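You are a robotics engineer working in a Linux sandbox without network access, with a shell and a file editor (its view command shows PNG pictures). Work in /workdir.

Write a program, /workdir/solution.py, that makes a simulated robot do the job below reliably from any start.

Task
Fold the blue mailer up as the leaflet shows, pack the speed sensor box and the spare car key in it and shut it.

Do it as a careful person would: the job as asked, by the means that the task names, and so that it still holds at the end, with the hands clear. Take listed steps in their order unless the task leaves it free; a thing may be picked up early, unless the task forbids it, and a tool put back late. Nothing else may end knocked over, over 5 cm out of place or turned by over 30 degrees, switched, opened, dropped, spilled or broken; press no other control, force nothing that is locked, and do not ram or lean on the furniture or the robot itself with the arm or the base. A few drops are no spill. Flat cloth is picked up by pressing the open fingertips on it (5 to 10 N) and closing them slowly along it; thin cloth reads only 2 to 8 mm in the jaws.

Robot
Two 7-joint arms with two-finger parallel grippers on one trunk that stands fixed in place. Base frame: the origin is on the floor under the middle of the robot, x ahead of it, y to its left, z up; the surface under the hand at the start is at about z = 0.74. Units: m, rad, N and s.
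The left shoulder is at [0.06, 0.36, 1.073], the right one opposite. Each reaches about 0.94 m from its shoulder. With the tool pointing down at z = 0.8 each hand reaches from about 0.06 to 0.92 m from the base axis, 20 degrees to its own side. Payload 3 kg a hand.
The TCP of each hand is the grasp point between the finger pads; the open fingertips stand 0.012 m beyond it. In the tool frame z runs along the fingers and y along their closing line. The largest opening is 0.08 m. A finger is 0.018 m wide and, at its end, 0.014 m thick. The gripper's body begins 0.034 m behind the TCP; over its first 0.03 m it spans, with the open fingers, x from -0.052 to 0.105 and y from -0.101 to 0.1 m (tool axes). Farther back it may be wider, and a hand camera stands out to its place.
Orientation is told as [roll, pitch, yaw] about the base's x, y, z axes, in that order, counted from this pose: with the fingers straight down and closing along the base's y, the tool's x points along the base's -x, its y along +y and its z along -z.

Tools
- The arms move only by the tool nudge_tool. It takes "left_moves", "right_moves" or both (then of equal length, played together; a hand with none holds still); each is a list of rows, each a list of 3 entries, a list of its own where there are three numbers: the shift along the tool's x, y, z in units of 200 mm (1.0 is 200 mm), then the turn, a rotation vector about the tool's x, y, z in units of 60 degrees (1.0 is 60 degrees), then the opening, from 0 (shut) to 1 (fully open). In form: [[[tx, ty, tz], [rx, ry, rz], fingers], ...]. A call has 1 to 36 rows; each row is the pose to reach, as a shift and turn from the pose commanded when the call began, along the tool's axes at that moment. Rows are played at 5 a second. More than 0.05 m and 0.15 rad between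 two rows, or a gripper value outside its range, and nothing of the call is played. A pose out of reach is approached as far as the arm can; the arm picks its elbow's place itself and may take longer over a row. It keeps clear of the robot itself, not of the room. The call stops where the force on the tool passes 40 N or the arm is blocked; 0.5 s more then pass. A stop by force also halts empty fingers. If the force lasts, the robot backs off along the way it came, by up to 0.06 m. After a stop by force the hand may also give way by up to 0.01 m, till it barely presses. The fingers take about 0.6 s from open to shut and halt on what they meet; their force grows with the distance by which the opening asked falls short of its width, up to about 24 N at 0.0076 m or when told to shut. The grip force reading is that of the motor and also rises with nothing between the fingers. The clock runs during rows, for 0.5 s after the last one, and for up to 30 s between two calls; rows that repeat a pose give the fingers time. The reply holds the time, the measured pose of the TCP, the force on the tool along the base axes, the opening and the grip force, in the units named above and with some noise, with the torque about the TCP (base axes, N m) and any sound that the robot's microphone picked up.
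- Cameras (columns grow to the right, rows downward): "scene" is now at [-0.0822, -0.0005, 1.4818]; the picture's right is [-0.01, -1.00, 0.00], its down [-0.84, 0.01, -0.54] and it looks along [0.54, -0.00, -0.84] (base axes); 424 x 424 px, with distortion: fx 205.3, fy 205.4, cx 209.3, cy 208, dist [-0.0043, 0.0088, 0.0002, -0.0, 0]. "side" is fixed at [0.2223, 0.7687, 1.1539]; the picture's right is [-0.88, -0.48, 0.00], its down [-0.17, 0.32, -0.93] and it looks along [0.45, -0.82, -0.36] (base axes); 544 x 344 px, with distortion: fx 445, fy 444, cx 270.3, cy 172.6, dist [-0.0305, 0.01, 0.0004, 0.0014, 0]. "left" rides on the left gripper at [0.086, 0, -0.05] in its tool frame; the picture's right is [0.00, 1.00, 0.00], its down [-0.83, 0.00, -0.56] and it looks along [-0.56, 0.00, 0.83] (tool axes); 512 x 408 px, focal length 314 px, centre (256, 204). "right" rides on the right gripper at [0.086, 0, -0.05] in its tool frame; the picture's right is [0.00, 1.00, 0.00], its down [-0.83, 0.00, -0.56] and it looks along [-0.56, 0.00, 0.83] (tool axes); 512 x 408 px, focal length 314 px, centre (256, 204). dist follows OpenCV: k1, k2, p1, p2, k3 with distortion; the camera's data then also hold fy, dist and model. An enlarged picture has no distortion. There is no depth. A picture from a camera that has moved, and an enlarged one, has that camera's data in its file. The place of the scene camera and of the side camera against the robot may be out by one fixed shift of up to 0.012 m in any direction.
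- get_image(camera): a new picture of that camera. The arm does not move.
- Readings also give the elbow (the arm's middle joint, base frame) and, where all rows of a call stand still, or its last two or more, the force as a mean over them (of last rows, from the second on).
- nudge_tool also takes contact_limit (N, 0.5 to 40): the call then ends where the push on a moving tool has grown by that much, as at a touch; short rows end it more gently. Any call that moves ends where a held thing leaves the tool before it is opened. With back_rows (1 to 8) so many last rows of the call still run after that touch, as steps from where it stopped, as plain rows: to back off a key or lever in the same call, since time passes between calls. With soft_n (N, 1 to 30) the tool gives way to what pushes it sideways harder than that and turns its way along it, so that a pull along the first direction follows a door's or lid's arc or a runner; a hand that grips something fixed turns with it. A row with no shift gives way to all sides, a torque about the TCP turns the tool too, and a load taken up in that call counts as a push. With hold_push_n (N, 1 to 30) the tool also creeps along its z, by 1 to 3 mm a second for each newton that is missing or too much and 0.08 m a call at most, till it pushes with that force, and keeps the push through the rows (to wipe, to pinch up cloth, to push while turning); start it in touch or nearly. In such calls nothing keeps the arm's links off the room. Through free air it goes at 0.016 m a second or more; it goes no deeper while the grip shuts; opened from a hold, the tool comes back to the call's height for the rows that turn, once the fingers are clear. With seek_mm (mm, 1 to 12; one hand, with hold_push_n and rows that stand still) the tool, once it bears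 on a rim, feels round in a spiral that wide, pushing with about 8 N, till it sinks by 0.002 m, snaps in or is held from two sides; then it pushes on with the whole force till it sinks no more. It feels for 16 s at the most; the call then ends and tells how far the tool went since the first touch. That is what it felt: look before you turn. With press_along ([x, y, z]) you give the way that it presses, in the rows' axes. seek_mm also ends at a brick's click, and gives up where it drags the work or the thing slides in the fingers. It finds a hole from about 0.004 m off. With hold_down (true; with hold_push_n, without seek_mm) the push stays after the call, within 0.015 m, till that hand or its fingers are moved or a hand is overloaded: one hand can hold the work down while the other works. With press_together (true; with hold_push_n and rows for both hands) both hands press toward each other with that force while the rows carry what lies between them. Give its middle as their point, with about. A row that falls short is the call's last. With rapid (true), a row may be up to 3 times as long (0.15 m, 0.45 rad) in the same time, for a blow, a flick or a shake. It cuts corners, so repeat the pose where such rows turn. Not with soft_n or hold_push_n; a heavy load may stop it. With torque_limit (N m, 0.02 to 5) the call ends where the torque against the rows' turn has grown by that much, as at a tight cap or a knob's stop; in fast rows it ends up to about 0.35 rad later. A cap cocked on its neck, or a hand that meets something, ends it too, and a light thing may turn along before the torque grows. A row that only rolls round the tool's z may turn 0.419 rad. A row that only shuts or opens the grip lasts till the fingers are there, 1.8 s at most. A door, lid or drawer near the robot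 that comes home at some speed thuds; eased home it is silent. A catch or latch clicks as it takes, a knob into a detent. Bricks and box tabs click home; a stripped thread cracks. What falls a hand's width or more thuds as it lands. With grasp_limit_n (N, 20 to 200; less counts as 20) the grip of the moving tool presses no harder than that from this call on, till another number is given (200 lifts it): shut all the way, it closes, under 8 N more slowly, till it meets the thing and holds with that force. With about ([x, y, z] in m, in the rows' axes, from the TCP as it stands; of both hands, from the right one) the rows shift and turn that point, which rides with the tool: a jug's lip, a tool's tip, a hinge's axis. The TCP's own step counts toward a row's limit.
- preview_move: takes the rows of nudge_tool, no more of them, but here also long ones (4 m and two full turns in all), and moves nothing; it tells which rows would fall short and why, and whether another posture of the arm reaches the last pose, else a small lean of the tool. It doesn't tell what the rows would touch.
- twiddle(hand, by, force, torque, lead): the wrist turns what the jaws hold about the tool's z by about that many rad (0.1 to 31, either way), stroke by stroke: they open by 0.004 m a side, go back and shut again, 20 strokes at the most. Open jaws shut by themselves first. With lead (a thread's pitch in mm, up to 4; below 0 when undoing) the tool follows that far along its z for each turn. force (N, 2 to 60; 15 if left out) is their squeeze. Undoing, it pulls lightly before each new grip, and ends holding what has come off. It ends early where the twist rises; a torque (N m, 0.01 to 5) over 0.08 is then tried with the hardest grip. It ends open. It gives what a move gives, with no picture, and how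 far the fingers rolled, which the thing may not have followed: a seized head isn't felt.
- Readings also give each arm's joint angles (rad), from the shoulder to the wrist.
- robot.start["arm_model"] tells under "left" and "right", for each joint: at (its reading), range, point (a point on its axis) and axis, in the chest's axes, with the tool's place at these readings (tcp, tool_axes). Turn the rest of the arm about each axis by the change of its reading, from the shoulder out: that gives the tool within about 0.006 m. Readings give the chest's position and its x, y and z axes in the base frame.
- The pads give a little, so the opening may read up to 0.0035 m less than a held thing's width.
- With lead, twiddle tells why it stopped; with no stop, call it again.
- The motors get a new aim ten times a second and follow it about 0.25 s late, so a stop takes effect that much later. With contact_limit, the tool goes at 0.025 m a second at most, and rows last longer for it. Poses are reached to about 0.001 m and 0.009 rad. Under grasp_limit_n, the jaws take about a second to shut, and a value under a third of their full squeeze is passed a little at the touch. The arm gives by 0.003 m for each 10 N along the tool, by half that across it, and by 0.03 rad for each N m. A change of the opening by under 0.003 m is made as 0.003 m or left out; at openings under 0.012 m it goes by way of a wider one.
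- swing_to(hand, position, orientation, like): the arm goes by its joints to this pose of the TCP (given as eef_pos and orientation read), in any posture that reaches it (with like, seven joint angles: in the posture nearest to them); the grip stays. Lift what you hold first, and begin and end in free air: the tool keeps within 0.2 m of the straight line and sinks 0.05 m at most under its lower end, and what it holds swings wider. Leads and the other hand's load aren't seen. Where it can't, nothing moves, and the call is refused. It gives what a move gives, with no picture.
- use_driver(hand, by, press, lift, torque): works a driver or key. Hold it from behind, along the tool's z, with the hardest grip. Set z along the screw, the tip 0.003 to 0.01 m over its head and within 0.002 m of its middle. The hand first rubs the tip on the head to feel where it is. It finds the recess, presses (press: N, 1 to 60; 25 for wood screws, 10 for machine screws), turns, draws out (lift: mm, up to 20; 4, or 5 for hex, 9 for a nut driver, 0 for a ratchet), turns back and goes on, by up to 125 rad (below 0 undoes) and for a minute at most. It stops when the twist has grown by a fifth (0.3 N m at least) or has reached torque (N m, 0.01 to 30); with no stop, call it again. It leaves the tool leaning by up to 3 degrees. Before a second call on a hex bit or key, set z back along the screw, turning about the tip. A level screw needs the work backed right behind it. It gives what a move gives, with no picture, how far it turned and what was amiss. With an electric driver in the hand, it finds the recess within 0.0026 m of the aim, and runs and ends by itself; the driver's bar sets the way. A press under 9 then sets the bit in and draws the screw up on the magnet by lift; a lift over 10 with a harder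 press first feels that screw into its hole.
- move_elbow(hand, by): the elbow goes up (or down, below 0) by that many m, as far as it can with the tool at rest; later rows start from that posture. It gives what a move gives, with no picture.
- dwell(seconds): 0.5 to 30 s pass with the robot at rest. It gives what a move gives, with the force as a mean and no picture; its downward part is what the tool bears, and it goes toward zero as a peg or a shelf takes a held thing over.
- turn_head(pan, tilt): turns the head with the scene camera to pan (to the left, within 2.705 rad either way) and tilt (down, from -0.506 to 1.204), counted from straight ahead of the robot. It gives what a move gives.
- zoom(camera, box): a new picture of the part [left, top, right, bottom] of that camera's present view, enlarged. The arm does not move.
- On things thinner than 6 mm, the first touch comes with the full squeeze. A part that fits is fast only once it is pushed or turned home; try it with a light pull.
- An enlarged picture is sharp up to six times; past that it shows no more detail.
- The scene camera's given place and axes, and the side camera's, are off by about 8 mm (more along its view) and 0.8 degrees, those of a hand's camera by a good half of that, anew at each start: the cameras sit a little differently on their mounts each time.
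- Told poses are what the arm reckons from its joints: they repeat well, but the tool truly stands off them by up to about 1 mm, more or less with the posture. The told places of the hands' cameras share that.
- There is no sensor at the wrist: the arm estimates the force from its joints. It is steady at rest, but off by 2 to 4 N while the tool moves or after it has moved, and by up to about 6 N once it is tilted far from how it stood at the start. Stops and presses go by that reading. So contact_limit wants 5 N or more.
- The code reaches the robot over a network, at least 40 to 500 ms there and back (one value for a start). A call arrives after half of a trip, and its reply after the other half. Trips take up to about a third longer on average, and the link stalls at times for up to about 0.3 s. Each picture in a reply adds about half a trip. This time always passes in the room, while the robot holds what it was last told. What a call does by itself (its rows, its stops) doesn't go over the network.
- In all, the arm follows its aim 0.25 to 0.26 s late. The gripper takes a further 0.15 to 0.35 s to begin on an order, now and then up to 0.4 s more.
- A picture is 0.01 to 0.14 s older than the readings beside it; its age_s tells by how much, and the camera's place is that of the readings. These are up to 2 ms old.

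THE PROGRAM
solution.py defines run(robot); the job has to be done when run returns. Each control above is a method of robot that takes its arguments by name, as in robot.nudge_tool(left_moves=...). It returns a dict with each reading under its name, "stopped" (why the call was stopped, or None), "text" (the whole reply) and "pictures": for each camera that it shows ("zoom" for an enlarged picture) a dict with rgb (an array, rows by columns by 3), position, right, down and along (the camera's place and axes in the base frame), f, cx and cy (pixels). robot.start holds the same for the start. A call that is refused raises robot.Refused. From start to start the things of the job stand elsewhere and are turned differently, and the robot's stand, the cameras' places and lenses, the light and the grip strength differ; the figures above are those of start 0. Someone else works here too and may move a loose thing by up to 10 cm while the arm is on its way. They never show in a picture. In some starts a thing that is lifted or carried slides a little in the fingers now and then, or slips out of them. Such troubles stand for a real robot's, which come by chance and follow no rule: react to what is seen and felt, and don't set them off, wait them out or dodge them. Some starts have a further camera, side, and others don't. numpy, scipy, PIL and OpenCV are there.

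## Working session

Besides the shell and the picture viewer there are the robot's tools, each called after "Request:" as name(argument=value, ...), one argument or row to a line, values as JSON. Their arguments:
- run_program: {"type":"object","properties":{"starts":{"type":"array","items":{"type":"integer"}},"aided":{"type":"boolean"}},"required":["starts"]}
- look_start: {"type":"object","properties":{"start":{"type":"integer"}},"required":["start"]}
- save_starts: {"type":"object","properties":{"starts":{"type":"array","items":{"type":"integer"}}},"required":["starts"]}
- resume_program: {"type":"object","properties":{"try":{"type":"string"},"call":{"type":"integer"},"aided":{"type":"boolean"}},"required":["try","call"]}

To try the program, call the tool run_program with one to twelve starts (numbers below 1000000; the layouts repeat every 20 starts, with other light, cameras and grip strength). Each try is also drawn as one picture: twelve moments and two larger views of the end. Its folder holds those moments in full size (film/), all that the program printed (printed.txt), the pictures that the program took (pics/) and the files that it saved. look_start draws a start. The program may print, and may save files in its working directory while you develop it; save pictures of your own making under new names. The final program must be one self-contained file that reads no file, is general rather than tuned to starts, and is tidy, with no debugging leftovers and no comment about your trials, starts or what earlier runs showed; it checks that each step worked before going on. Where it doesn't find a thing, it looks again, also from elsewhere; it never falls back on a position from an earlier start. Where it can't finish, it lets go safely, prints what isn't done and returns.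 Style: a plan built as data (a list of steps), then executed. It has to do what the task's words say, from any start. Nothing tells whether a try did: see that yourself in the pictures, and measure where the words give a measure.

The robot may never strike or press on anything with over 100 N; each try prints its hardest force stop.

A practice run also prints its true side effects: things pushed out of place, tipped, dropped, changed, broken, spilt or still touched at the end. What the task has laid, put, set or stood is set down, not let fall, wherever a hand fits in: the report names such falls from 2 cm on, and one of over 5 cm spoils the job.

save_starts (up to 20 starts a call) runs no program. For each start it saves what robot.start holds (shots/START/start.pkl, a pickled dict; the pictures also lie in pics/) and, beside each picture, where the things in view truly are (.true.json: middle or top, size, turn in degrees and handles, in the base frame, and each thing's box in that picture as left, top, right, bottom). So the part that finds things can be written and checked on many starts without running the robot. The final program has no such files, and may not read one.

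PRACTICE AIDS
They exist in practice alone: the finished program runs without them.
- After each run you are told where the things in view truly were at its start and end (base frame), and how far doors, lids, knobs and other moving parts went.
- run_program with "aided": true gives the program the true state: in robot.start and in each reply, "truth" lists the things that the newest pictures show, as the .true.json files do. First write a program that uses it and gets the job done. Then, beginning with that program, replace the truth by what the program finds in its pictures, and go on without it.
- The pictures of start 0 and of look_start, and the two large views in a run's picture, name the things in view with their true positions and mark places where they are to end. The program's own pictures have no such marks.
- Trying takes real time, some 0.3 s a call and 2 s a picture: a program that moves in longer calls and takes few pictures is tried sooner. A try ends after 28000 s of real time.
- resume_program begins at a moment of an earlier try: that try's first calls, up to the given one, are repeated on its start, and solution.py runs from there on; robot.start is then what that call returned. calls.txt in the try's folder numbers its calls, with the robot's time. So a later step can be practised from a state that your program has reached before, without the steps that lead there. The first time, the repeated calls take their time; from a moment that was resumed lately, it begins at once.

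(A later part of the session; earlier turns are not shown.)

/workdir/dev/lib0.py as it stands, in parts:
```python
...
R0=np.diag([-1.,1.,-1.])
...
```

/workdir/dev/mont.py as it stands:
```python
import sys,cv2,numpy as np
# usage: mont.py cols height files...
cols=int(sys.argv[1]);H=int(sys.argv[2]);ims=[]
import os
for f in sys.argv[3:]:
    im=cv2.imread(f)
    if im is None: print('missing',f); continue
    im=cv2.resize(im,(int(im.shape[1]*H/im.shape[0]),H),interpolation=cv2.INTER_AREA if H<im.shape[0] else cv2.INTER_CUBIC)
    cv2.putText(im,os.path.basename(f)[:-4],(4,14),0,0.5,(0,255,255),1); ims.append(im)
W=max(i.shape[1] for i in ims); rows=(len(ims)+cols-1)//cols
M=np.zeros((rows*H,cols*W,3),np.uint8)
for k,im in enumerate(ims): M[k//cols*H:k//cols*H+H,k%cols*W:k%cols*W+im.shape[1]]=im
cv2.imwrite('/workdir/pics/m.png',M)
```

```bash
cd /workdir; cat dev/lib0.py; ls runs; ls runs/021_start3
```

```text
import numpy as np, pickle, cv2
from scipy.spatial.transform import Rotation as Rot
R0=np.diag([-1.,1.,-1.])
def A(*a): return np.array(a,float)
def rot(axis,deg):
    axis=np.asarray(axis,float)
    return Rot.from_rotvec(axis/np.linalg.norm(axis)*np.radians(deg)).as_matrix()
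X,Y,Z=np.eye(3)
def rpy2R(o): return Rot.from_euler('xyz',o).as_matrix()@R0
def R2rpy(R): return Rot.from_matrix(R@R0.T).as_euler('xyz')
def rv(R): return Rot.from_matrix(R).as_rotvec()
RESUME=None
class Halt(Exception): pass
class Bot:
    def __init__(s,robot):
        s.r=robot; s.last=robot.start; s.n=0
        s.cmd={h:s.meas(h) for h in('left','right')}
        s.grip={h:min(1,max(0,s.last[h+'_opening']/0.08)) for h in('left','right')}
        s.T={}; s.mem={}; s.log={}
        if RESUME: s.cmd,s.grip,s.mem=pickle.loads(RESUME)
        s.note(s.last)
    def keep(s):
        s.log[s.last['clock']]=pickle.dumps((s.cmd,s.grip,s.mem))
    def note(s,r):
        if 'clock' in r:
            if r is not s.last and getattr(s,'frozen',None)!=s.last['clock']: s.keep()
            s.last=r
        t=r.get('truth')
        if t:
            for x in (t['things'] if isinstance(t,dict) else t): s.T[x['name'].replace('blue mailer ','')]=x
    def meas(s,h): return A(*s.last[h+'_eef_pos']),rpy2R(s.last[h+'_orientation'])
    def force(s,h): return A(*s.last.get(h+'_mean force',s.last[h+'_contact_force']))
    def swing(s,h,p,R,**k):
        s.note(s.r.swing_to(hand=h,position=list(map(float,p)),orientation=list(map(float,R2rpy(R))),**k))
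        s.cmd[h]=(A(*p),R) if not s.last['stopped'] else s.meas(h)
    def rows(s,paths,**k):
        n=max(len(v) for v in paths.values())
        for i in range(0,n,36):
            args={}; s.keep(); s.frozen=s.last['clock']
            for h,P in paths.items():
                P=(list(P)+[P[-1]]*n)[:n][i:i+36]
                p0,Q=s.cmd[h]
                args[h+'_moves']=[[list(map(float,Q.T@(p-p0)/0.2)),list(map(float,rv(Q.T@R)/np.radians(60))),float(g)] for p,R,g in P]
                s.cmd[h]=(P[-1][0],P[-1][1]); s.grip[h]=P[-1][2]
            s.note(s.r.nudge_tool(**args,**k))
            if s.last['stopped']:
                for h in paths: s.cmd[h]=s.meas(h)
                if 'passed its limit' in s.last['stopped'] or 'contact_limit' not in k:
                    print('   stopped:',s.last['stopped'][:110]); raise Halt()
                return False
        return True
    def line(s,h,wps,step=0.03,turn=0.12):
        p0,Q=s.cmd[h]; g0=s.grip[h]; out=[]
        for w in wps:
            p,R,g=(list(w)+[None,None])[:3] if isinstance(w,tuple) else (w,None,None)
            p=p0 if p is None else A(*p); R=Q if R is None else R; g=g0 if g is None else g
            v=rv(Q.T@R); n=max(1,int(np.ceil(max(np.linalg.norm(p-p0)/step,np.linalg.norm(v)/turn))))
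            out+=[(p0+(p-p0)*i/n,Q@Rot.from_rotvec(v*i/n).as_matrix(),g0+(g-g0)*i/n) for i in range(1,n+1)]
            p0,Q,g0=p,R,g
        return out
    def go(s,h,*wps,step=0.03,turn=0.12,**k): return s.rows({h:s.line(h,wps,step,turn)},**k)
    def pic(s,cam,name=None,box=None):
        r=s.r.zoom(camera=cam,box=[int(b) for b in box]) if box is not None else s.r.get_image(camera=cam)
        s.note(r); p=list(r['pictures'].values())[0]
        if name:
            cv2.imwrite(name+'.png',p['rgb'][:,:,::-1]); pickle.dump(p,open(name+'.pkl','wb'))
        return p
    def st(s,h,tag=''):
        p,R=s.meas(h); print(tag,h,'t',s.last['clock'],'p',p,'err mm',np.round((p-s.cmd[h][0])*1e3,1),'rerr',np.round(rv(R@s.cmd[h][1].T),3),'F',s.force(h),'op',s.last[h+'_opening'])
    def angles(s,tag=''):
        print(tag,{k:v['now'] for k,v in s.T.items() if 'now' in v and abs(v['now'])>0.5}, s.T['blue mailer']['centre'],s.T['blue mailer']['yaw'],s.T['blue mailer']['tilt'])
def project(c,P):
    d=np.asarray(P)-c['position']; z=d@c['along']; x=d@c['right']/z; y=d@c['down']/z
    if 'dist' in c and c['dist'] is not None:
        k1,k2,p1,p2,k3=c['dist']; r=x*x+y*y; f=1+k1*r+k2*r*r+k3*r**3
        x,y=x*f+2*p1*x*y+p2*(r+2*x*x),y*f+p1*(r+2*y*y)+2*p2*x*y
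    return np.stack([c['cx']+c['f']*x,c['cy']+c.get('fy',c['f'])*y],-1)
def zoomat(b,cam,c,P,rad,name):
    u=project(c,P); r=max(rad*c['f']/np.linalg.norm(P-c['position']),20); H,W=c['rgb'].shape[:2]
    rx=r*W/H
    x0=np.clip(u[0]-rx,0,W-2*rx); y0=np.clip(u[1]-r,0,H-2*r)
    return b.pic(cam,name,[x0,y0,x0+2*rx,y0+2*r])
def skew(a): return np.array([[0,-a[2],a[1]],[a[2],0,-a[0]],[-a[1],a[0],0]])
class Kin:
    def __init__(s,start,h):
        m=start['arm_model'][h]; C=np.array(start['chest axes']).T; o=A(*start['chest position'])
        s.q0=A(*m['at']); s.lim=np.array(m['range']); s.pt=np.array(m['point'])@C.T+o
        s.ax=np.array(m['axis'])@C.T; s.ax/=np.linalg.norm(s.ax,axis=1)[:,None]
        s.p=C@A(*m['tcp'])+o; s.R=Rot.from_matrix(C@np.array(m['tool_axes']).T).as_matrix()
        s.K=[skew(a) for a in s.ax]
    def fk(s,q):
        R=np.eye(3); t=np.zeros(3); P=[];W=[]
        for i in range(7):
            P.append(R@s.pt[i]+t); W.append(R@s.ax[i]); d=q[i]-s.q0[i]; K=s.K[i]
            Ri=np.eye(3)+np.sin(d)*K+(1-np.cos(d))*K@K
            t=t+R@(s.pt[i]-Ri@s.pt[i]); R=R@Ri
        return R@s.p+t,R@s.R,np.array(P),np.array(W)
    def ik(s,p,R,q,it=60,margin=0.05):
        q=np.array(q,float); lo=s.lim[:,0]+margin; hi=s.lim[:,1]-margin
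        for _ in range(it):
            pp,RR,P,W=s.fk(q); e=np.r_[p-pp,0.3*rv(R@RR.T)]
            if np.linalg.norm(e)<1e-4: break
            J=np.vstack([np.cross(W,pp-P).T,0.3*W.T])
            for _ in range(3):
                dq=J.T@np.linalg.solve(J@J.T+1e-4*np.eye(6),e)
                bad=((q<=lo)&(dq<0))|((q>=hi)&(dq>0))
                if not bad.any(): break
                J[:,bad]=0
            q=np.clip(q+dq*min(1,0.3/max(1e-9,abs(dq).max())),lo,hi)
        return q,np.linalg.norm(e)
def frame(b):
    m=b.T['blue mailer']; return A(m['centre'][0],m['centre'][1],0.74),rot(Z,m['yaw']+90)
def ang(b,*names): return [b.T[n]['now'] if n in b.T else None for n in names]
def short(b,h,tag,*names):
    p,R=b.meas(h); print(tag,'err',np.round((p-b.cmd[h][0])*1e3,1),'F',np.round(b.force(h),1),ang(b,*names))

def run(robot):
    b=Bot(robot)
    try: test(b,robot)
    except Halt:
        for h in b.cmd: b.st(h,'HALT')
        b.pic('side','halt_side'); b.pic('scene','halt_scene'); b.angles()
    finally:
        b.keep(); pickle.dump(b.log,open('state.pkl','wb'))
002_start17
003_start17
004_start17
005_start17
006_start17
007_start17
008_start17
009_start17
010_start17
011_start17
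012_start17
013_start17
014_start17
015_start17
016_start17
017_start17
018_start17
019_start17
020_start17
021_start18
021_start3
021_start37
021_start6
calls.txt
film
film.png
g0.pkl
g0.png
g1.pkl
g1.png
g2.pkl
g2.png
g3.pkl
g3.png
h0.pkl
h1.pkl
h2.pkl
h3.pkl
pics
printed.txt
solution.py
state.pkl
```

View /workdir/start0/pics/000_scene.png

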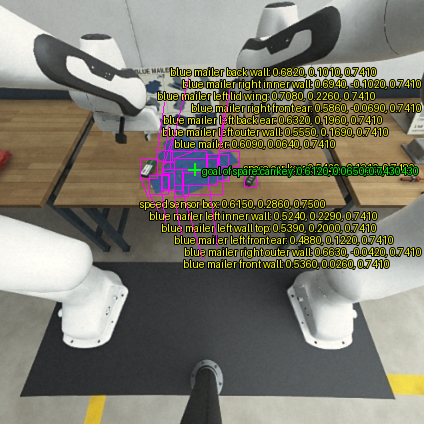

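```bash
cd /workdir; python3 dev/mont.py 2 408 runs/021_start3/g0.png runs/021_start3/g1.png runs/021_start3/g2.png runs/021_start3/g3.png; cat dev/e4.py; ls dev pics; cat runs/021_start3/printed.txt | head -60
```

```text
def test(b,robot):
    c,Q=frame(b)
    W=lambda u,v,z:c+Q@A(u,v,z)/1e3
    edge={588:0.405,593:0.405,596:0.42,560:0.415}[int(round(c[0]*1e3))]
    if abs(c[0]-0.593)<1e-3:
        b.swing('right',A(0.5,-0.4,1.1),R0)
        b.swing('left',A(0.55,0.2,0.95),R0); b.go('left',(None,None,0.5))
        Rr=rot(Z,90)@rot(Y,-56)@R0
        b.swing('right',A(0.55,-0.3,1.05)-Rr@A(0.086,0,-0.05),Rr)
        for i,yaw in enumerate([0,-90,-180,90]):
            b.swing('left',A(0.55,0.2,0.95),rot(Z,yaw)@R0)
            p=b.pic('right',f'g{i}',[128,90,384,294]); pickle.dump((p,b.meas('left'),b.last['left_joint angles']),open(f'h{i}.pkl','wb'))
        b.swing('right',A(0.5,-0.3,1.0),R0)
    RR=Q@rot(X,15)@rot(Z,90)@R0
    b.swing('left',A(0.33,0.3,0.9),R0); b.go('left',(None,None,0))
    b.swing('right',W(0,0,100),RR); b.go('right',(W(0,0,25),RR,0.6))
    goal=A(edge+0.06,0.0,0.74)
    for i in range(3):
        b.pic('scene'); c,Q=frame(b); d=goal-c; print('at',c,b.T['blue mailer']['yaw'])
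        if abs(d[0])<0.008: break
        b.go('right',W(0,0,22)); b.go('right',W(0,0,11),step=0.0015)
        b.go('right',W(0,0,11)+d*1.1,step=0.008)
        b.go('right',b.cmd['right'][0]+A(0,0,0.015))
    RR=Q@rot(Y,20)@rot(Z,180)@R0
    b.go('right',W(0,0,60),(W(35,-10,60),RR,1),W(35,-10,23));b.go('right',W(35,-10,10),step=0.0015)
    RL=Q@rot(Y,-35)@R0
    def to(a,r=46):
        a=np.radians(a); n=A(-np.sin(a),0,-np.cos(a))
        tip=min([RL@A(x,0,0.0125) for x in(-0.009,0.009)],key=lambda t:t@n)
        return W(-51.5-r*np.cos(a)-3*np.sin(a),30,3+r*np.sin(a)-3*np.cos(a))-tip
    b.swing('left',W(-150,30,60),RL); b.go('left',W(-140,30,-5),to(-12),step=0.01); b.pic('scene')
    cur=-12
    for a in[30,95,20,135,-8,40]:
        if a<0: b.note(robot.dwell(seconds=-a)); print('dwell',-a,ang(b,'front wall')); continue
        b.go('left',*[to(x) for x in np.linspace(cur,a,int(abs(a-cur)/8)+2)[1:]],step=0.01); short(b,'left',a,'front wall'); cur=a
dev:
e1.py
e2.py
e3.py
e4.py
lib0.py
mk.py
mont.py
ortho_all.py

pics:
m.png
o.png
at [0.593 0.055 0.74 ] -91.0
at [0.475 0.007 0.74 ] -87.0
at [0.467 0.001 0.74 ] -86.0
30 err [-1.6 -0.2  0. ] F [-5.  -2.5 -1.9] [10.8]
95 err [-1.7  0.2 -0.5] F [-8.9  0.6 -2.7] [40.5]
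20 err [-0.3 -0.3 -0.5] F [ 0.4 -0.5 -1. ] [24.6]
135 err [-10.1  -3.2   1.9] F [-31.3   6.    3. ] [50.9]
dwell 8 [52.0]
40 err [-0.5  0.3  0.4] F [-1.5 -0.2 -0.3] [31.5]
```

View /workdir/pics/m.png

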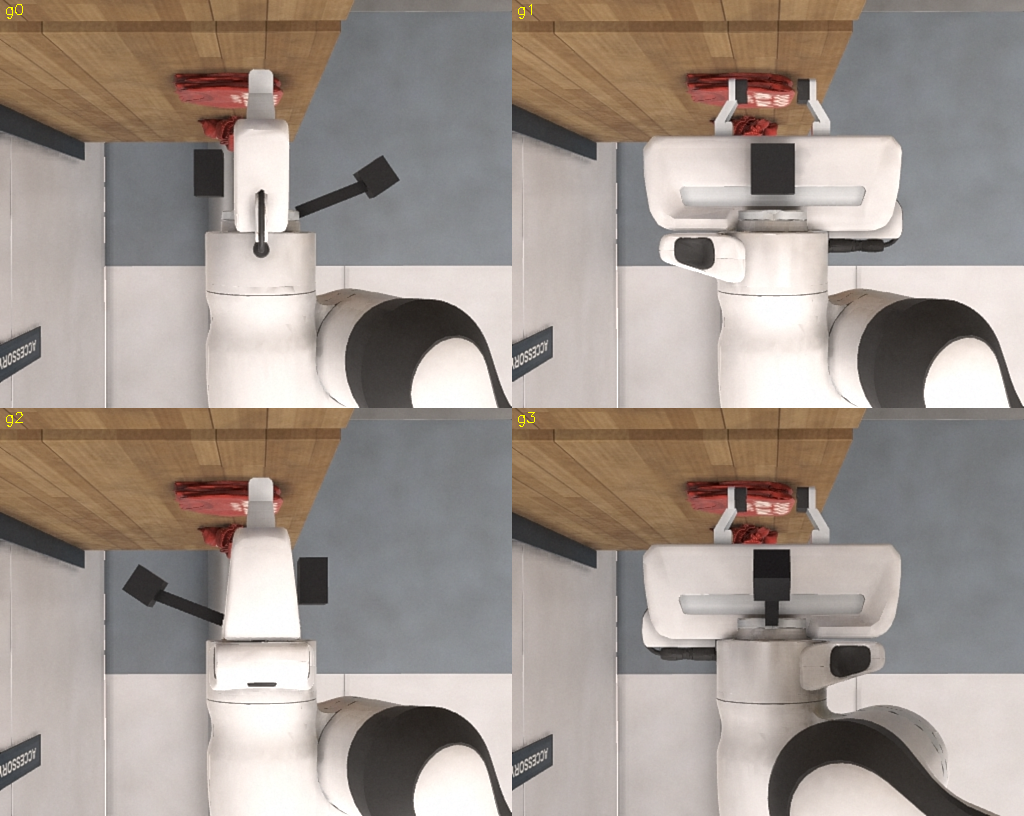

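```bash
cd /workdir; python3 - <<'E'
import json,glob
t=json.load(open(glob.glob('shots/17/pics/*scene.true.json')[0]))
L=t['things'] if isinstance(t,dict) else t
for x in L: print({k:v for k,v in x.items() if k not in('box',)})
import collections
c=collections.Counter()
for f in glob.glob('shots/*/pics/*.true.json'):
    t=json.load(open(f)); L=t['things'] if isinstance(t,dict) else t
    for x in L:
        if 'blue mailer ' not in x['name']: c[(x['name'],str(x.get('size')))]+=1
print(c)
import pickle
s=pickle.load(open('shots/17/start.pkl','rb')); print(s['arm_model']['left'])
E
cat dev/mk.py; MUJOCO_GL=osmesa python3 -c "import mujoco; m=mujoco.MjModel.from_xml_string('<mujoco/>'); mujoco.Renderer(m,100,100); print('ok')" 2>&1 | tail -1; ls runs/00[2-4]_start17
```

```text
{'name': 'blue mailer', 'centre': [0.588, 0.063, 0.741], 'size': [0.176, 0.103, 0.003], 'yaw': -89.0, 'tilt': 0, 'foot_top_z': [0.74, 0.743]}
{'name': 'speed sensor box', 'centre': [0.503, 0.408, 0.75], 'size': [0.1, 0.04, 0.02], 'yaw': 7.0, 'tilt': 0, 'foot_top_z': [0.74, 0.76]}
{'name': 'blue mailer inside', 'top': [0.592, 0.063, 0.743], 'size': [0.132, 0.076], 'yaw': -89.0}
{'name': 'spare car key', 'centre': [0.597, -0.227, 0.748], 'size': [0.068, 0.036, 0.016], 'yaw': -106.0, 'tilt': 0, 'foot_top_z': [0.74, 0.756]}
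{'name': 'blue mailer right inner wall', 'centre': [0.59, -0.123, 0.741], 'handles': [[0.59, -0.146, 0.741]], 'moves': 'turns', 'axis': [-1.0, -0.01, 0.0], 'pivot': [0.589, -0.093, 0.741], 'now': -0.0, 'shut_open': [90.0, 0.0]}
{'name': 'blue mailer right wall top', 'centre': [0.589, -0.09, 0.741], 'moves': 'turns', 'axis': [-1.0, -0.01, 0.0], 'pivot': [0.589, -0.087, 0.741], 'now': -0.0, 'shut_open': [90.0, 0.0]}
{'name': 'blue mailer right outer wall', 'centre': [0.589, -0.056, 0.741], 'moves': 'turns', 'axis': [-1.0, -0.01, 0.0], 'pivot': [0.589, -0.026, 0.741], 'now': -0.0, 'shut_open': [90.0, 0.0]}
{'name': 'blue mailer right front ear', 'centre': [0.508, -0.046, 0.741], 'handles': [[0.512, -0.063, 0.741]], 'moves': 'turns', 'axis': [-1.0, -0.01, 0.0], 'pivot': [0.506, -0.023, 0.741], 'now': -0.0, 'shut_open': [90.0, 0.0]}
{'name': 'blue mailer right back ear', 'centre': [0.669, -0.044, 0.741], 'handles': [[0.666, -0.061, 0.741]], 'moves': 'turns', 'axis': [-1.0, -0.01, 0.0], 'pivot': [0.671, -0.021, 0.741], 'now': 0.0, 'shut_open': [90.0, 0.0]}
{'name': 'blue mailer left inner wall', 'centre': [0.585, 0.248, 0.741], 'handles': [[0.585, 0.271, 0.741]], 'moves': 'turns', 'axis': [1.0, 0.01, 0.0], 'pivot': [0.586, 0.219, 0.741], 'now': -0.0, 'shut_open': [90.0, 0.0]}
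{'name': 'blue mailer front wall', 'centre': [0.506, 0.062, 0.741], 'moves': 'turns', 'axis': [-0.01, 1.0, 0.0], 'pivot': [0.536, 0.062, 0.741], 'now': 0.0, 'shut_open': [90.0, 0.0]}
{'name': 'blue mailer left wall top', 'centre': [0.586, 0.215, 0.741], 'moves': 'turns', 'axis': [1.0, 0.01, 0.0], 'pivot': [0.586, 0.212, 0.741], 'now': -0.0, 'shut_open': [90.0, 0.0]}
{'name': 'blue mailer right lid wing', 'centre': [0.751, -0.035, 0.741], 'handles': [[0.761, -0.056, 0.741]], 'moves': 'turns', 'axis': [-1.0, -0.01, 0.0], 'pivot': [0.749, -0.013, 0.741], 'now': 0.0, 'shut_open': [90.0, 0.0]}
{'name': 'blue mailer back wall', 'centre': [0.67, 0.064, 0.741], 'moves': 'turns', 'axis': [0.01, -1.0, 0.0], 'pivot': [0.639, 0.063, 0.741], 'now': -0.0, 'shut_open': [90.0, 0.0]}
{'name': 'blue mailer left outer wall', 'centre': [0.586, 0.182, 0.741], 'moves': 'turns', 'axis': [1.0, 0.01, 0.0], 'pivot': [0.587, 0.151, 0.741], 'now': -0.0, 'shut_open': [90.0, 0.0]}
{'name': 'blue mailer left front ear', 'centre': [0.506, 0.169, 0.741], 'handles': [[0.509, 0.186, 0.741]], 'moves': 'turns', 'axis': [1.0, 0.01, 0.0], 'pivot': [0.504, 0.147, 0.741], 'now': -0.0, 'shut_open': [90.0, 0.0]}
Counter({('blue mailer', '[0.176, 0.103, 0.003]'): 80, ('speed sensor box', '[0.1, 0.04, 0.02]'): 80, ('spare car key', '[0.068, 0.036, 0.016]'): 80})
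{'at': [-0.06929, -0.0733, 0.03107, 2.28813, 0.00297, 0.92642, -0.03997], 'range': [[-2.86234, 2.86234], [-1.72788, 1.72788], [-2.86234, 2.86234], [0.10472, 3.03687], [-2.86234, 2.86234], [-0.57596, 3.12414], [-3.64774, 2.07694]], 'point': [[0.06, 0.36, 0.0], [0.06, 0.36, 0.0], [0.0369, 0.3584, 0.3152], [0.1191, 0.3615, 0.3212], [0.4755, 0.3756, 0.1566], [0.4755, 0.3756, 0.1566], [0.5634, 0.3791, 0.0496]], 'axis': [[0.0, 0.0, -1.0], [-0.0692, 0.9976, 0.0], [0.073, 0.0051, -0.9973], [-0.0383, 0.9993, 0.0023], [-0.799, -0.032, 0.6005], [-0.0401, 0.9992, -0.0001], [-0.0002, 0.0001, 1.0]], 'slides': [False, False, False, False, False, False, False], 'tcp': [0.5634, 0.3791, -0.0504], 'tool_axes': [[-1.0, -0.0002, -0.0002], [-0.0002, 1.0, -0.0001], [0.0002, -0.0001, -1.0]]}
import sys,pickle,glob
# mk.py exp.py [run call]
s=open('/workdir/dev/lib0.py').read()
if len(sys.argv)>2:
    d=glob.glob('/workdir/runs/%03d_*'%int(sys.argv[2]))[0]
    t=[float(l.split()[1]) for l in open(d+'/calls.txt') if l.split()[0]==sys.argv[3]][0]
    L=pickle.load(open(d+'/state.pkl','rb')); k=min(L,key=lambda x:abs(x-t)); print(d,t,k)
    s=s.replace('RESUME=None','RESUME=%r'%L[k])
open('/workdir/solution.py','w').write(s+open(sys.argv[1]).read())
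AttributeError: 'NoneType' object has no attribute 'glGetError'
runs/002_start17:
a_zoom.png
b_zoom.png
c_left.png
calls.txt
d_left.png
e_left.png
film
film.png
pics
printed.txt
solution.py

runs/003_start17:
calls.txt
film
film.png
pics
printed.txt
solution.py

runs/004_start17:
T.pkl
calls.txt
film
film.png
g0.pkl
g0.png
g1.pkl
g1.png
gz0.pkl
gz0.png
gz1.pkl
gz1.png
pics
printed.txt
solution.py
top0.pkl
top0.png
top1.pkl
top1.png
top2.pkl
top2.png
top3.pkl
top3.png
topz0.pkl
topz0.png
topz1.pkl
topz1.png
topz2.pkl
topz2.png
topz3.pkl
topz3.png
```

```bash
cd /workdir; python3 dev/mont.py 2 430 runs/002_start17/b_zoom.png runs/002_start17/d_left.png runs/004_start17/gz0.png runs/004_start17/gz1.png; python3 - <<'E'
import json,glob
for f in glob.glob('shots/17/pics/*.true.json'):
    t=json.load(open(f)); L=t['things'] if isinstance(t,dict) else t
    for x in L:
        if x['name'] in('blue mailer lid','blue mailer tuck flap') or 'goal' in x['name']: print(x)
E
cat runs/020_start17/printed.txt | tail -20
```

```text
50 err [-0.5 -0.3 -0.4] F [ 1.8 -2.7  0.8] [75.7, 0.0, 0.0]
135 err [-1.   0.2  0.4] F [ 0.8 -2.4  1.9] [129.5, 0.0, 0.0]
dwell 10 [130.0]
50 err [ 0.  -0.5 -0.1] F [ 1.1 -2.2 -0.1] [77.1, 0.0, 0.0]
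135 err [-0.1 -0.1  0.4] F [-0.8 -2.6  2.4] [130.0, 0.0, 0.0]
dwell 20 [129.8]
50 err [-0.1 -0.3 -0.5] F [ 0.3 -1.7 -1.4] [77.1, 0.0, 0.0]
135 err [-0.4  0.3  0.4] F [-0.8 -2.3  3. ] [129.5, 0.0, 0.0]
dwell 30 [129.3]
50 err [-0.4 -0.3  0. ] F [ 1.2 -1.5 -1.6] [77.1, 0.0, 0.0]
135 err [-0.6 -0.6  1. ] F [ 0.6 -2.3  3.1] [129.1, 0.0, 0.0]
dwell 30 [128.8]
dwell 30 [128.7]
50 err [-0.6 -0.3 -0.1] F [ 1.3 -3.  -1. ] [77.1, 0.0, 0.0]
dwell 30 [77.1]
135 err [-0.5 -0.1  0.7] F [-1.5 -3.6  1.4] [129.0, 0.0, 0.0]
140 err [-0.6 -0.2  0.8] F [-0.6 -4.8  1.6] [133.7, -0.0, -0.1]
144 err [-1.2 -0.2  1.7] F [-0.7 -3.   6.1] [136.3, -2.7, -2.7]
148 err [-4.4  0.1 -0.3] F [-11.1  -0.4   2.2] [140.1, -10.1, -10.1]
50 err [-0.9  0.6 -0.1] F [-0.2 -2.7 -1. ] [80.3, -1.0, -1.0]
```

View /workdir/pics/m.png

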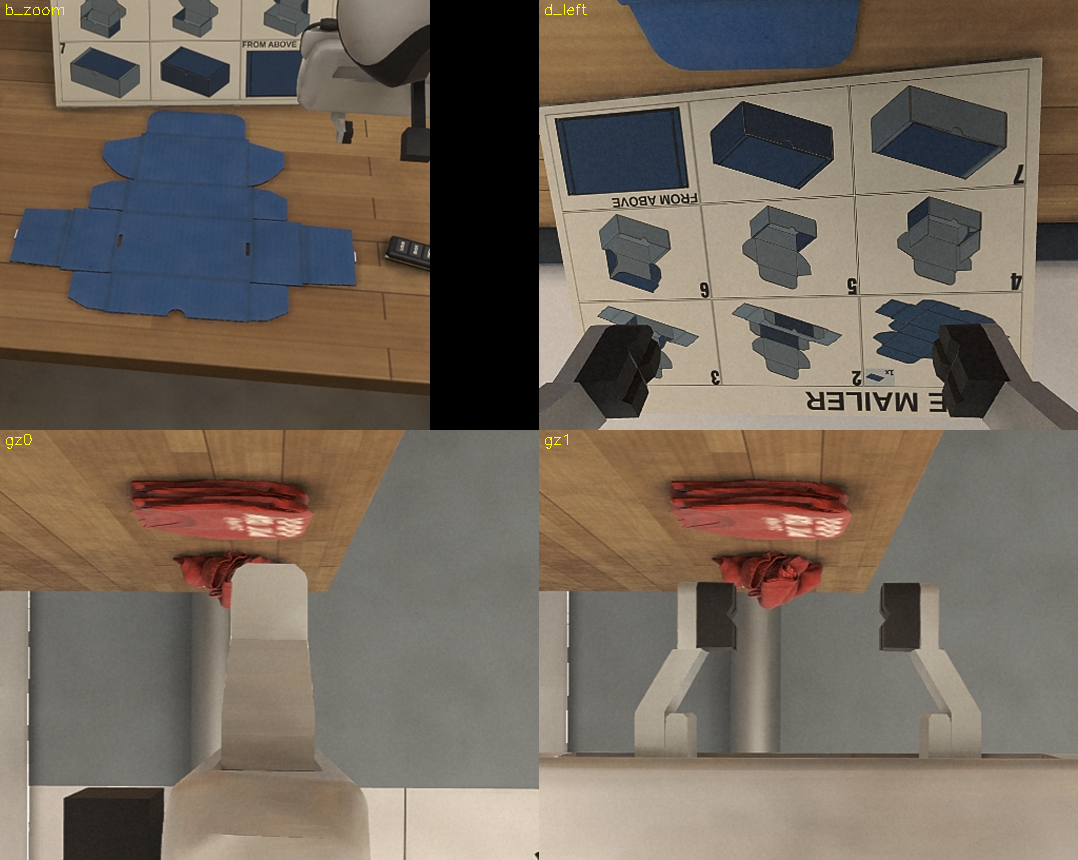

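```bash
cd /workdir
cat > dev/geo.py <<'E'
"""Kinematic clearance model, mm, box frame (z=0 on the table)."""
import numpy as np, mujoco, cv2
from scipy.spatial import ConvexHull
from scipy.spatial.transform import Rotation as Rot
def A(*a): return np.array(a,float)
def rot(axis,deg):
    axis=np.asarray(axis,float); return Rot.from_rotvec(axis/np.linalg.norm(axis)*np.radians(deg)).as_matrix()
X,Y,Z=np.eye(3); R0=np.diag([-1.,1.,-1.])
def rect(u0,u1,v0,v1): return [(u0,v0),(u1,v0),(u1,v1),(u0,v1)]
P={'base':(None,None,None,rect(-51.5,51.5,-88.2,88.2)),
 'front':('base',(-51.5,0),Y,rect(-113,-51.5,-84.7,84.7)),
 'back':('base',(51.5,0),-Y,rect(51.5,112,-84.7,84.7)),
 'lid':('back',(112,0),-Y,rect(112,212,-77,77)),
 'flap':('lid',(212,0),-Y,[(212,-73),(252,-73),(262,-69),(266,-59),(266,59),(262,69),(252,73),(212,73)])}
for s,n in((1,'L'),(-1,'R')):
    m=lambda pts,k=1:[(k*u,s*v) for u,v in pts]
    ear=[(54,84.7),(110.5,84.7),(110.5,107),(94.5,131),(54,131)]
    P['fear'+n]=('front',(0,s*84.7),s*X,m(ear,-1)); P['bear'+n]=('back',(0,s*84.7),s*X,m(ear))
    P['wing'+n]=('lid',(0,s*77),s*X,m([(114,77),(120,95),(135,113),(158,128),(188,128),(207,77)]))
    P['outer'+n]=('base',(0,s*88.2),s*X,m(rect(-52,52,88.2,149.5)))
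    P['top'+n]=('outer'+n,(0,s*149.5),s*X,m(rect(-48,48,149.5,156)))
    P['inner'+n]=('top'+n,(0,s*156),s*X,m(rect(-47,47,156,215.5)))
def frames(a):
    F={'base':(np.eye(3),np.zeros(3))}
    for n,(par,pt,ax,_) in P.items():
        if par is None: continue
        Rp,tp=F[par]; R=rot(ax,a.get(n,0)); o=A(*pt,1.5); F[n]=(Rp@R,tp+Rp@(o-R@o))
    return F
def on(a,n,u,v,z=1.5):
    R,t=frames(a)[n]; return R@A(u,v,z)+t
def box(x0,x1,y0,y1,z0,z1): return np.array([(x,y,z) for x in(x0,x1) for y in(y0,y1) for z in(z0,z1)],float)
def cyl(r,z0,z1): return np.array([(r*np.cos(t),r*np.sin(t),z) for t in np.arange(12)*np.pi/6 for z in(z0,z1)])
FIN=np.array([(sx*x,y,z) for sx in(1,-1) for x,y,z in[(6,0,12.5),(6,14,12.5),(9,0,9.5),(9,14,9.5),(9,0,-5),(9,14,-5)]],float)
FIN2=np.array([(sx*x,y,z) for sx in(1,-1) for x,y,z in[(9,6,-5),(9,14.5,-5),(10.5,26,-23),(10.5,26,-36),(10.5,10,-36)]],float)
H={'tip+':FIN,'tip-':FIN*A(1,-1,1),'fin+':FIN2,'fin-':FIN2*A(1,-1,1),
 'palm':np.vstack([box(-14,14,-96,96,-34,-34),box(-19,19,-102,102,-42,-42),box(-31,31,-102,102,-100,-100)]),
 'block':box(-52,-25,-17,17,-40,-78),
 'cam':box(-13,13,-13,13,-13,13)@rot(Y,-34).T+A(90,0,-57),
 'stalk':np.vstack([box(28,32,-4,4,-88,-96),box(80,84,-4,4,-60,-68)]),
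 'cable':box(-14,14,-104,-40,-95,-126),
 'l7':cyl(44,-100,-160),'btn':box(30,92,-22,22,-107,-145)@rot(Z,135).T,'l6':cyl(48,-160,-262)}
V={n:np.array([(u,v,z) for u,v in p[3] for z in(0,3)],float) for n,p in P.items()}
for h in'ab':
    for n,v in H.items(): V[h+':'+n]=v
V['table']=box(0,600,-600,600,-40,0)
xml='<mujoco><asset>'+''.join('<mesh name="m%d" vertex="%s"/>'%(i,' '.join('%g'%x for x in (v/1e3).ravel())) for i,v in enumerate(V.values()))+'</asset><worldbody>'+''.join('<body mocap="true"><geom type="mesh" mesh="m%d"/></body>'%i for i in range(len(V)))+'</worldbody></mujoco>'
M=mujoco.MjModel.from_xml_string(xml); D=mujoco.MjData(M); ID={n:i for i,n in enumerate(V)}
def place(a,hands,edge=-50):
    """hands: {'a':(tcp,R,opening_mm)}"""
    T=dict(frames(a)); T['table']=(np.eye(3),A(edge,0,0))
    for h,(p,R,w) in hands.items():
        for n in H: T[h+':'+n]=(R,p+(R@A(0,w/2*(1 if n[-1]=='+' else -1),0) if n[-1] in'+-' else 0))
    return T
def gaps(a,hands,lim=8,edge=-50):
    T=place(a,hands,edge)
    for n,(R,t) in T.items():
        D.mocap_pos[ID[n]]=t/1e3; q=np.zeros(4); mujoco.mju_mat2Quat(q,np.ascontiguousarray(R).ravel()); D.mocap_quat[ID[n]]=q
    mujoco.mj_kinematics(M,D); out={}
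    for n in T:
        if ':' not in n: continue
        for m in T:
            if ':' in m and m[0]<=n[0]: continue
            i,j=ID[n],ID[m]
            if np.linalg.norm(D.geom_xpos[i]-D.geom_xpos[j])>M.geom_rbound[i]+M.geom_rbound[j]+lim/1e3: continue
            d=mujoco.mj_geomDistance(M,D,i,j,lim/1e3,None)*1e3
            if d<lim-1e-6: out[n,m]=d
    return out
def sweep(seq,lim=8,tag=''):
    """seq of (label,angles,hands): worst gap for each pair"""
    W={}
    for l,a,h in seq:
        for k,d in gaps(a,h,lim).items():
            if k not in W or d<W[k][0]: W[k]=(d,l)
    print(tag,'; '.join('%s/%s %.0f@%s'%(k[0],k[1],d,l) for k,(d,l) in sorted(W.items(),key=lambda x:x[1][0])))
HULL={n:ConvexHull(v) for n,v in V.items()}
def draw(a,hands,az=-150,el=30,c=(30,0,60),scale=0.9,size=(420,340),label=''):
    T=place(a,hands); e=rot(Z,az)@rot(Y,-el)@X; r=np.cross(Z,e); r/=np.linalg.norm(r); d=np.cross(r,e)
    Wd,Hh=size; img=np.full((Hh,Wd,3),235,np.uint8); zb=np.full((Hh,Wd),-1e9); yy,xx=np.mgrid[:Hh,:Wd]; idb=np.zeros((Hh,Wd),int); k=0
    for n,(R,t) in T.items():
        col=A(120,170,205) if n=='table' else A(200,120,50) if ':' not in n else A(60,60,60) if n[2:5] in('tip','cam','blo','sta') else A(215,245,215) if n[0]=='a' else A(215,215,250)
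        v=V[n]@R.T+t-A(*c); q=np.c_[v@r*scale+Wd/2,v@d*scale+Hh/2,v@e]; k+=1
        for f,eq in zip(HULL[n].simplices,HULL[n].equations):
            nn=R@eq[:3]
            if nn@e<1e-3: continue
            m=np.zeros((Hh,Wd),np.uint8); cv2.fillConvexPoly(m,np.round(q[f,:2]*16).astype(np.int32),1,shift=4); m=m>0
            z=q[f[0],2]-((xx[m]-q[f[0],0])*(nn@r)+(yy[m]-q[f[0],1])*(nn@d))/scale/(nn@e); z=np.minimum(z,q[f,2].max())
            ok=z>zb[m]; I=(yy[m][ok],xx[m][ok]); zb[I]=z[ok]; idb[I]=k; img[I]=col*(0.62+0.38*abs(nn@A(0.3,0.5,0.81)))
    img[:-1][idb[1:]!=idb[:-1]]=0; img[:,:-1][idb[:,1:]!=idb[:,:-1]]=0
    cv2.putText(img,label,(4,14),0,0.45,(0,0,200),1); return img
def sheet(ims,cols=3,name='/workdir/pics/g.png'):
    ims=list(ims)
    while len(ims)%cols: ims.append(ims[0]*0)
    cv2.imwrite(name,np.vstack([np.hstack(ims[i:i+cols]) for i in range(0,len(ims),cols)]))
def tool(az,lean,spin=0):
    """hand stands on side az (0: far, 90: left, 180: near), leans that way; spin 0: camera on the upper side"""
    return rot(Z,az)@rot(Y,lean)@rot(Z,spin)@R0
def tcp(R,w,where,local):
    """TCP such that the tool point local (x, y from a finger's pad with sign, z) is at where"""
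    x,y,z=local; return A(*where)-R@A(x,y+np.sign(y)*w/2,z)
E
cat > /tmp/t1.py <<'E'
import sys; sys.path.insert(0,'/workdir/dev')
from geo import *
a=dict(front=82,back=82,lid=3)
R=tool(90,65)
hs={'a':(A(20,120,40),R,0),'b':(A(-57,-30,50),tool(-90,0,180),3)}
print(gaps(a,hs))
sheet([draw(a,hs),draw(a,hs,az=180,el=0),draw(a,hs,az=90,el=0)])
E
python3 /tmp/t1.py
```

```text
{('a:block', 'innerL'): 6.776724167432193, ('b:tip+', 'front'): -2.0138844026409917, ('b:tip-', 'front'): -0.4508406943817326, ('b:fin+', 'front'): 3.8516150202081056, ('b:fin-', 'front'): 7.926297334734647}
```

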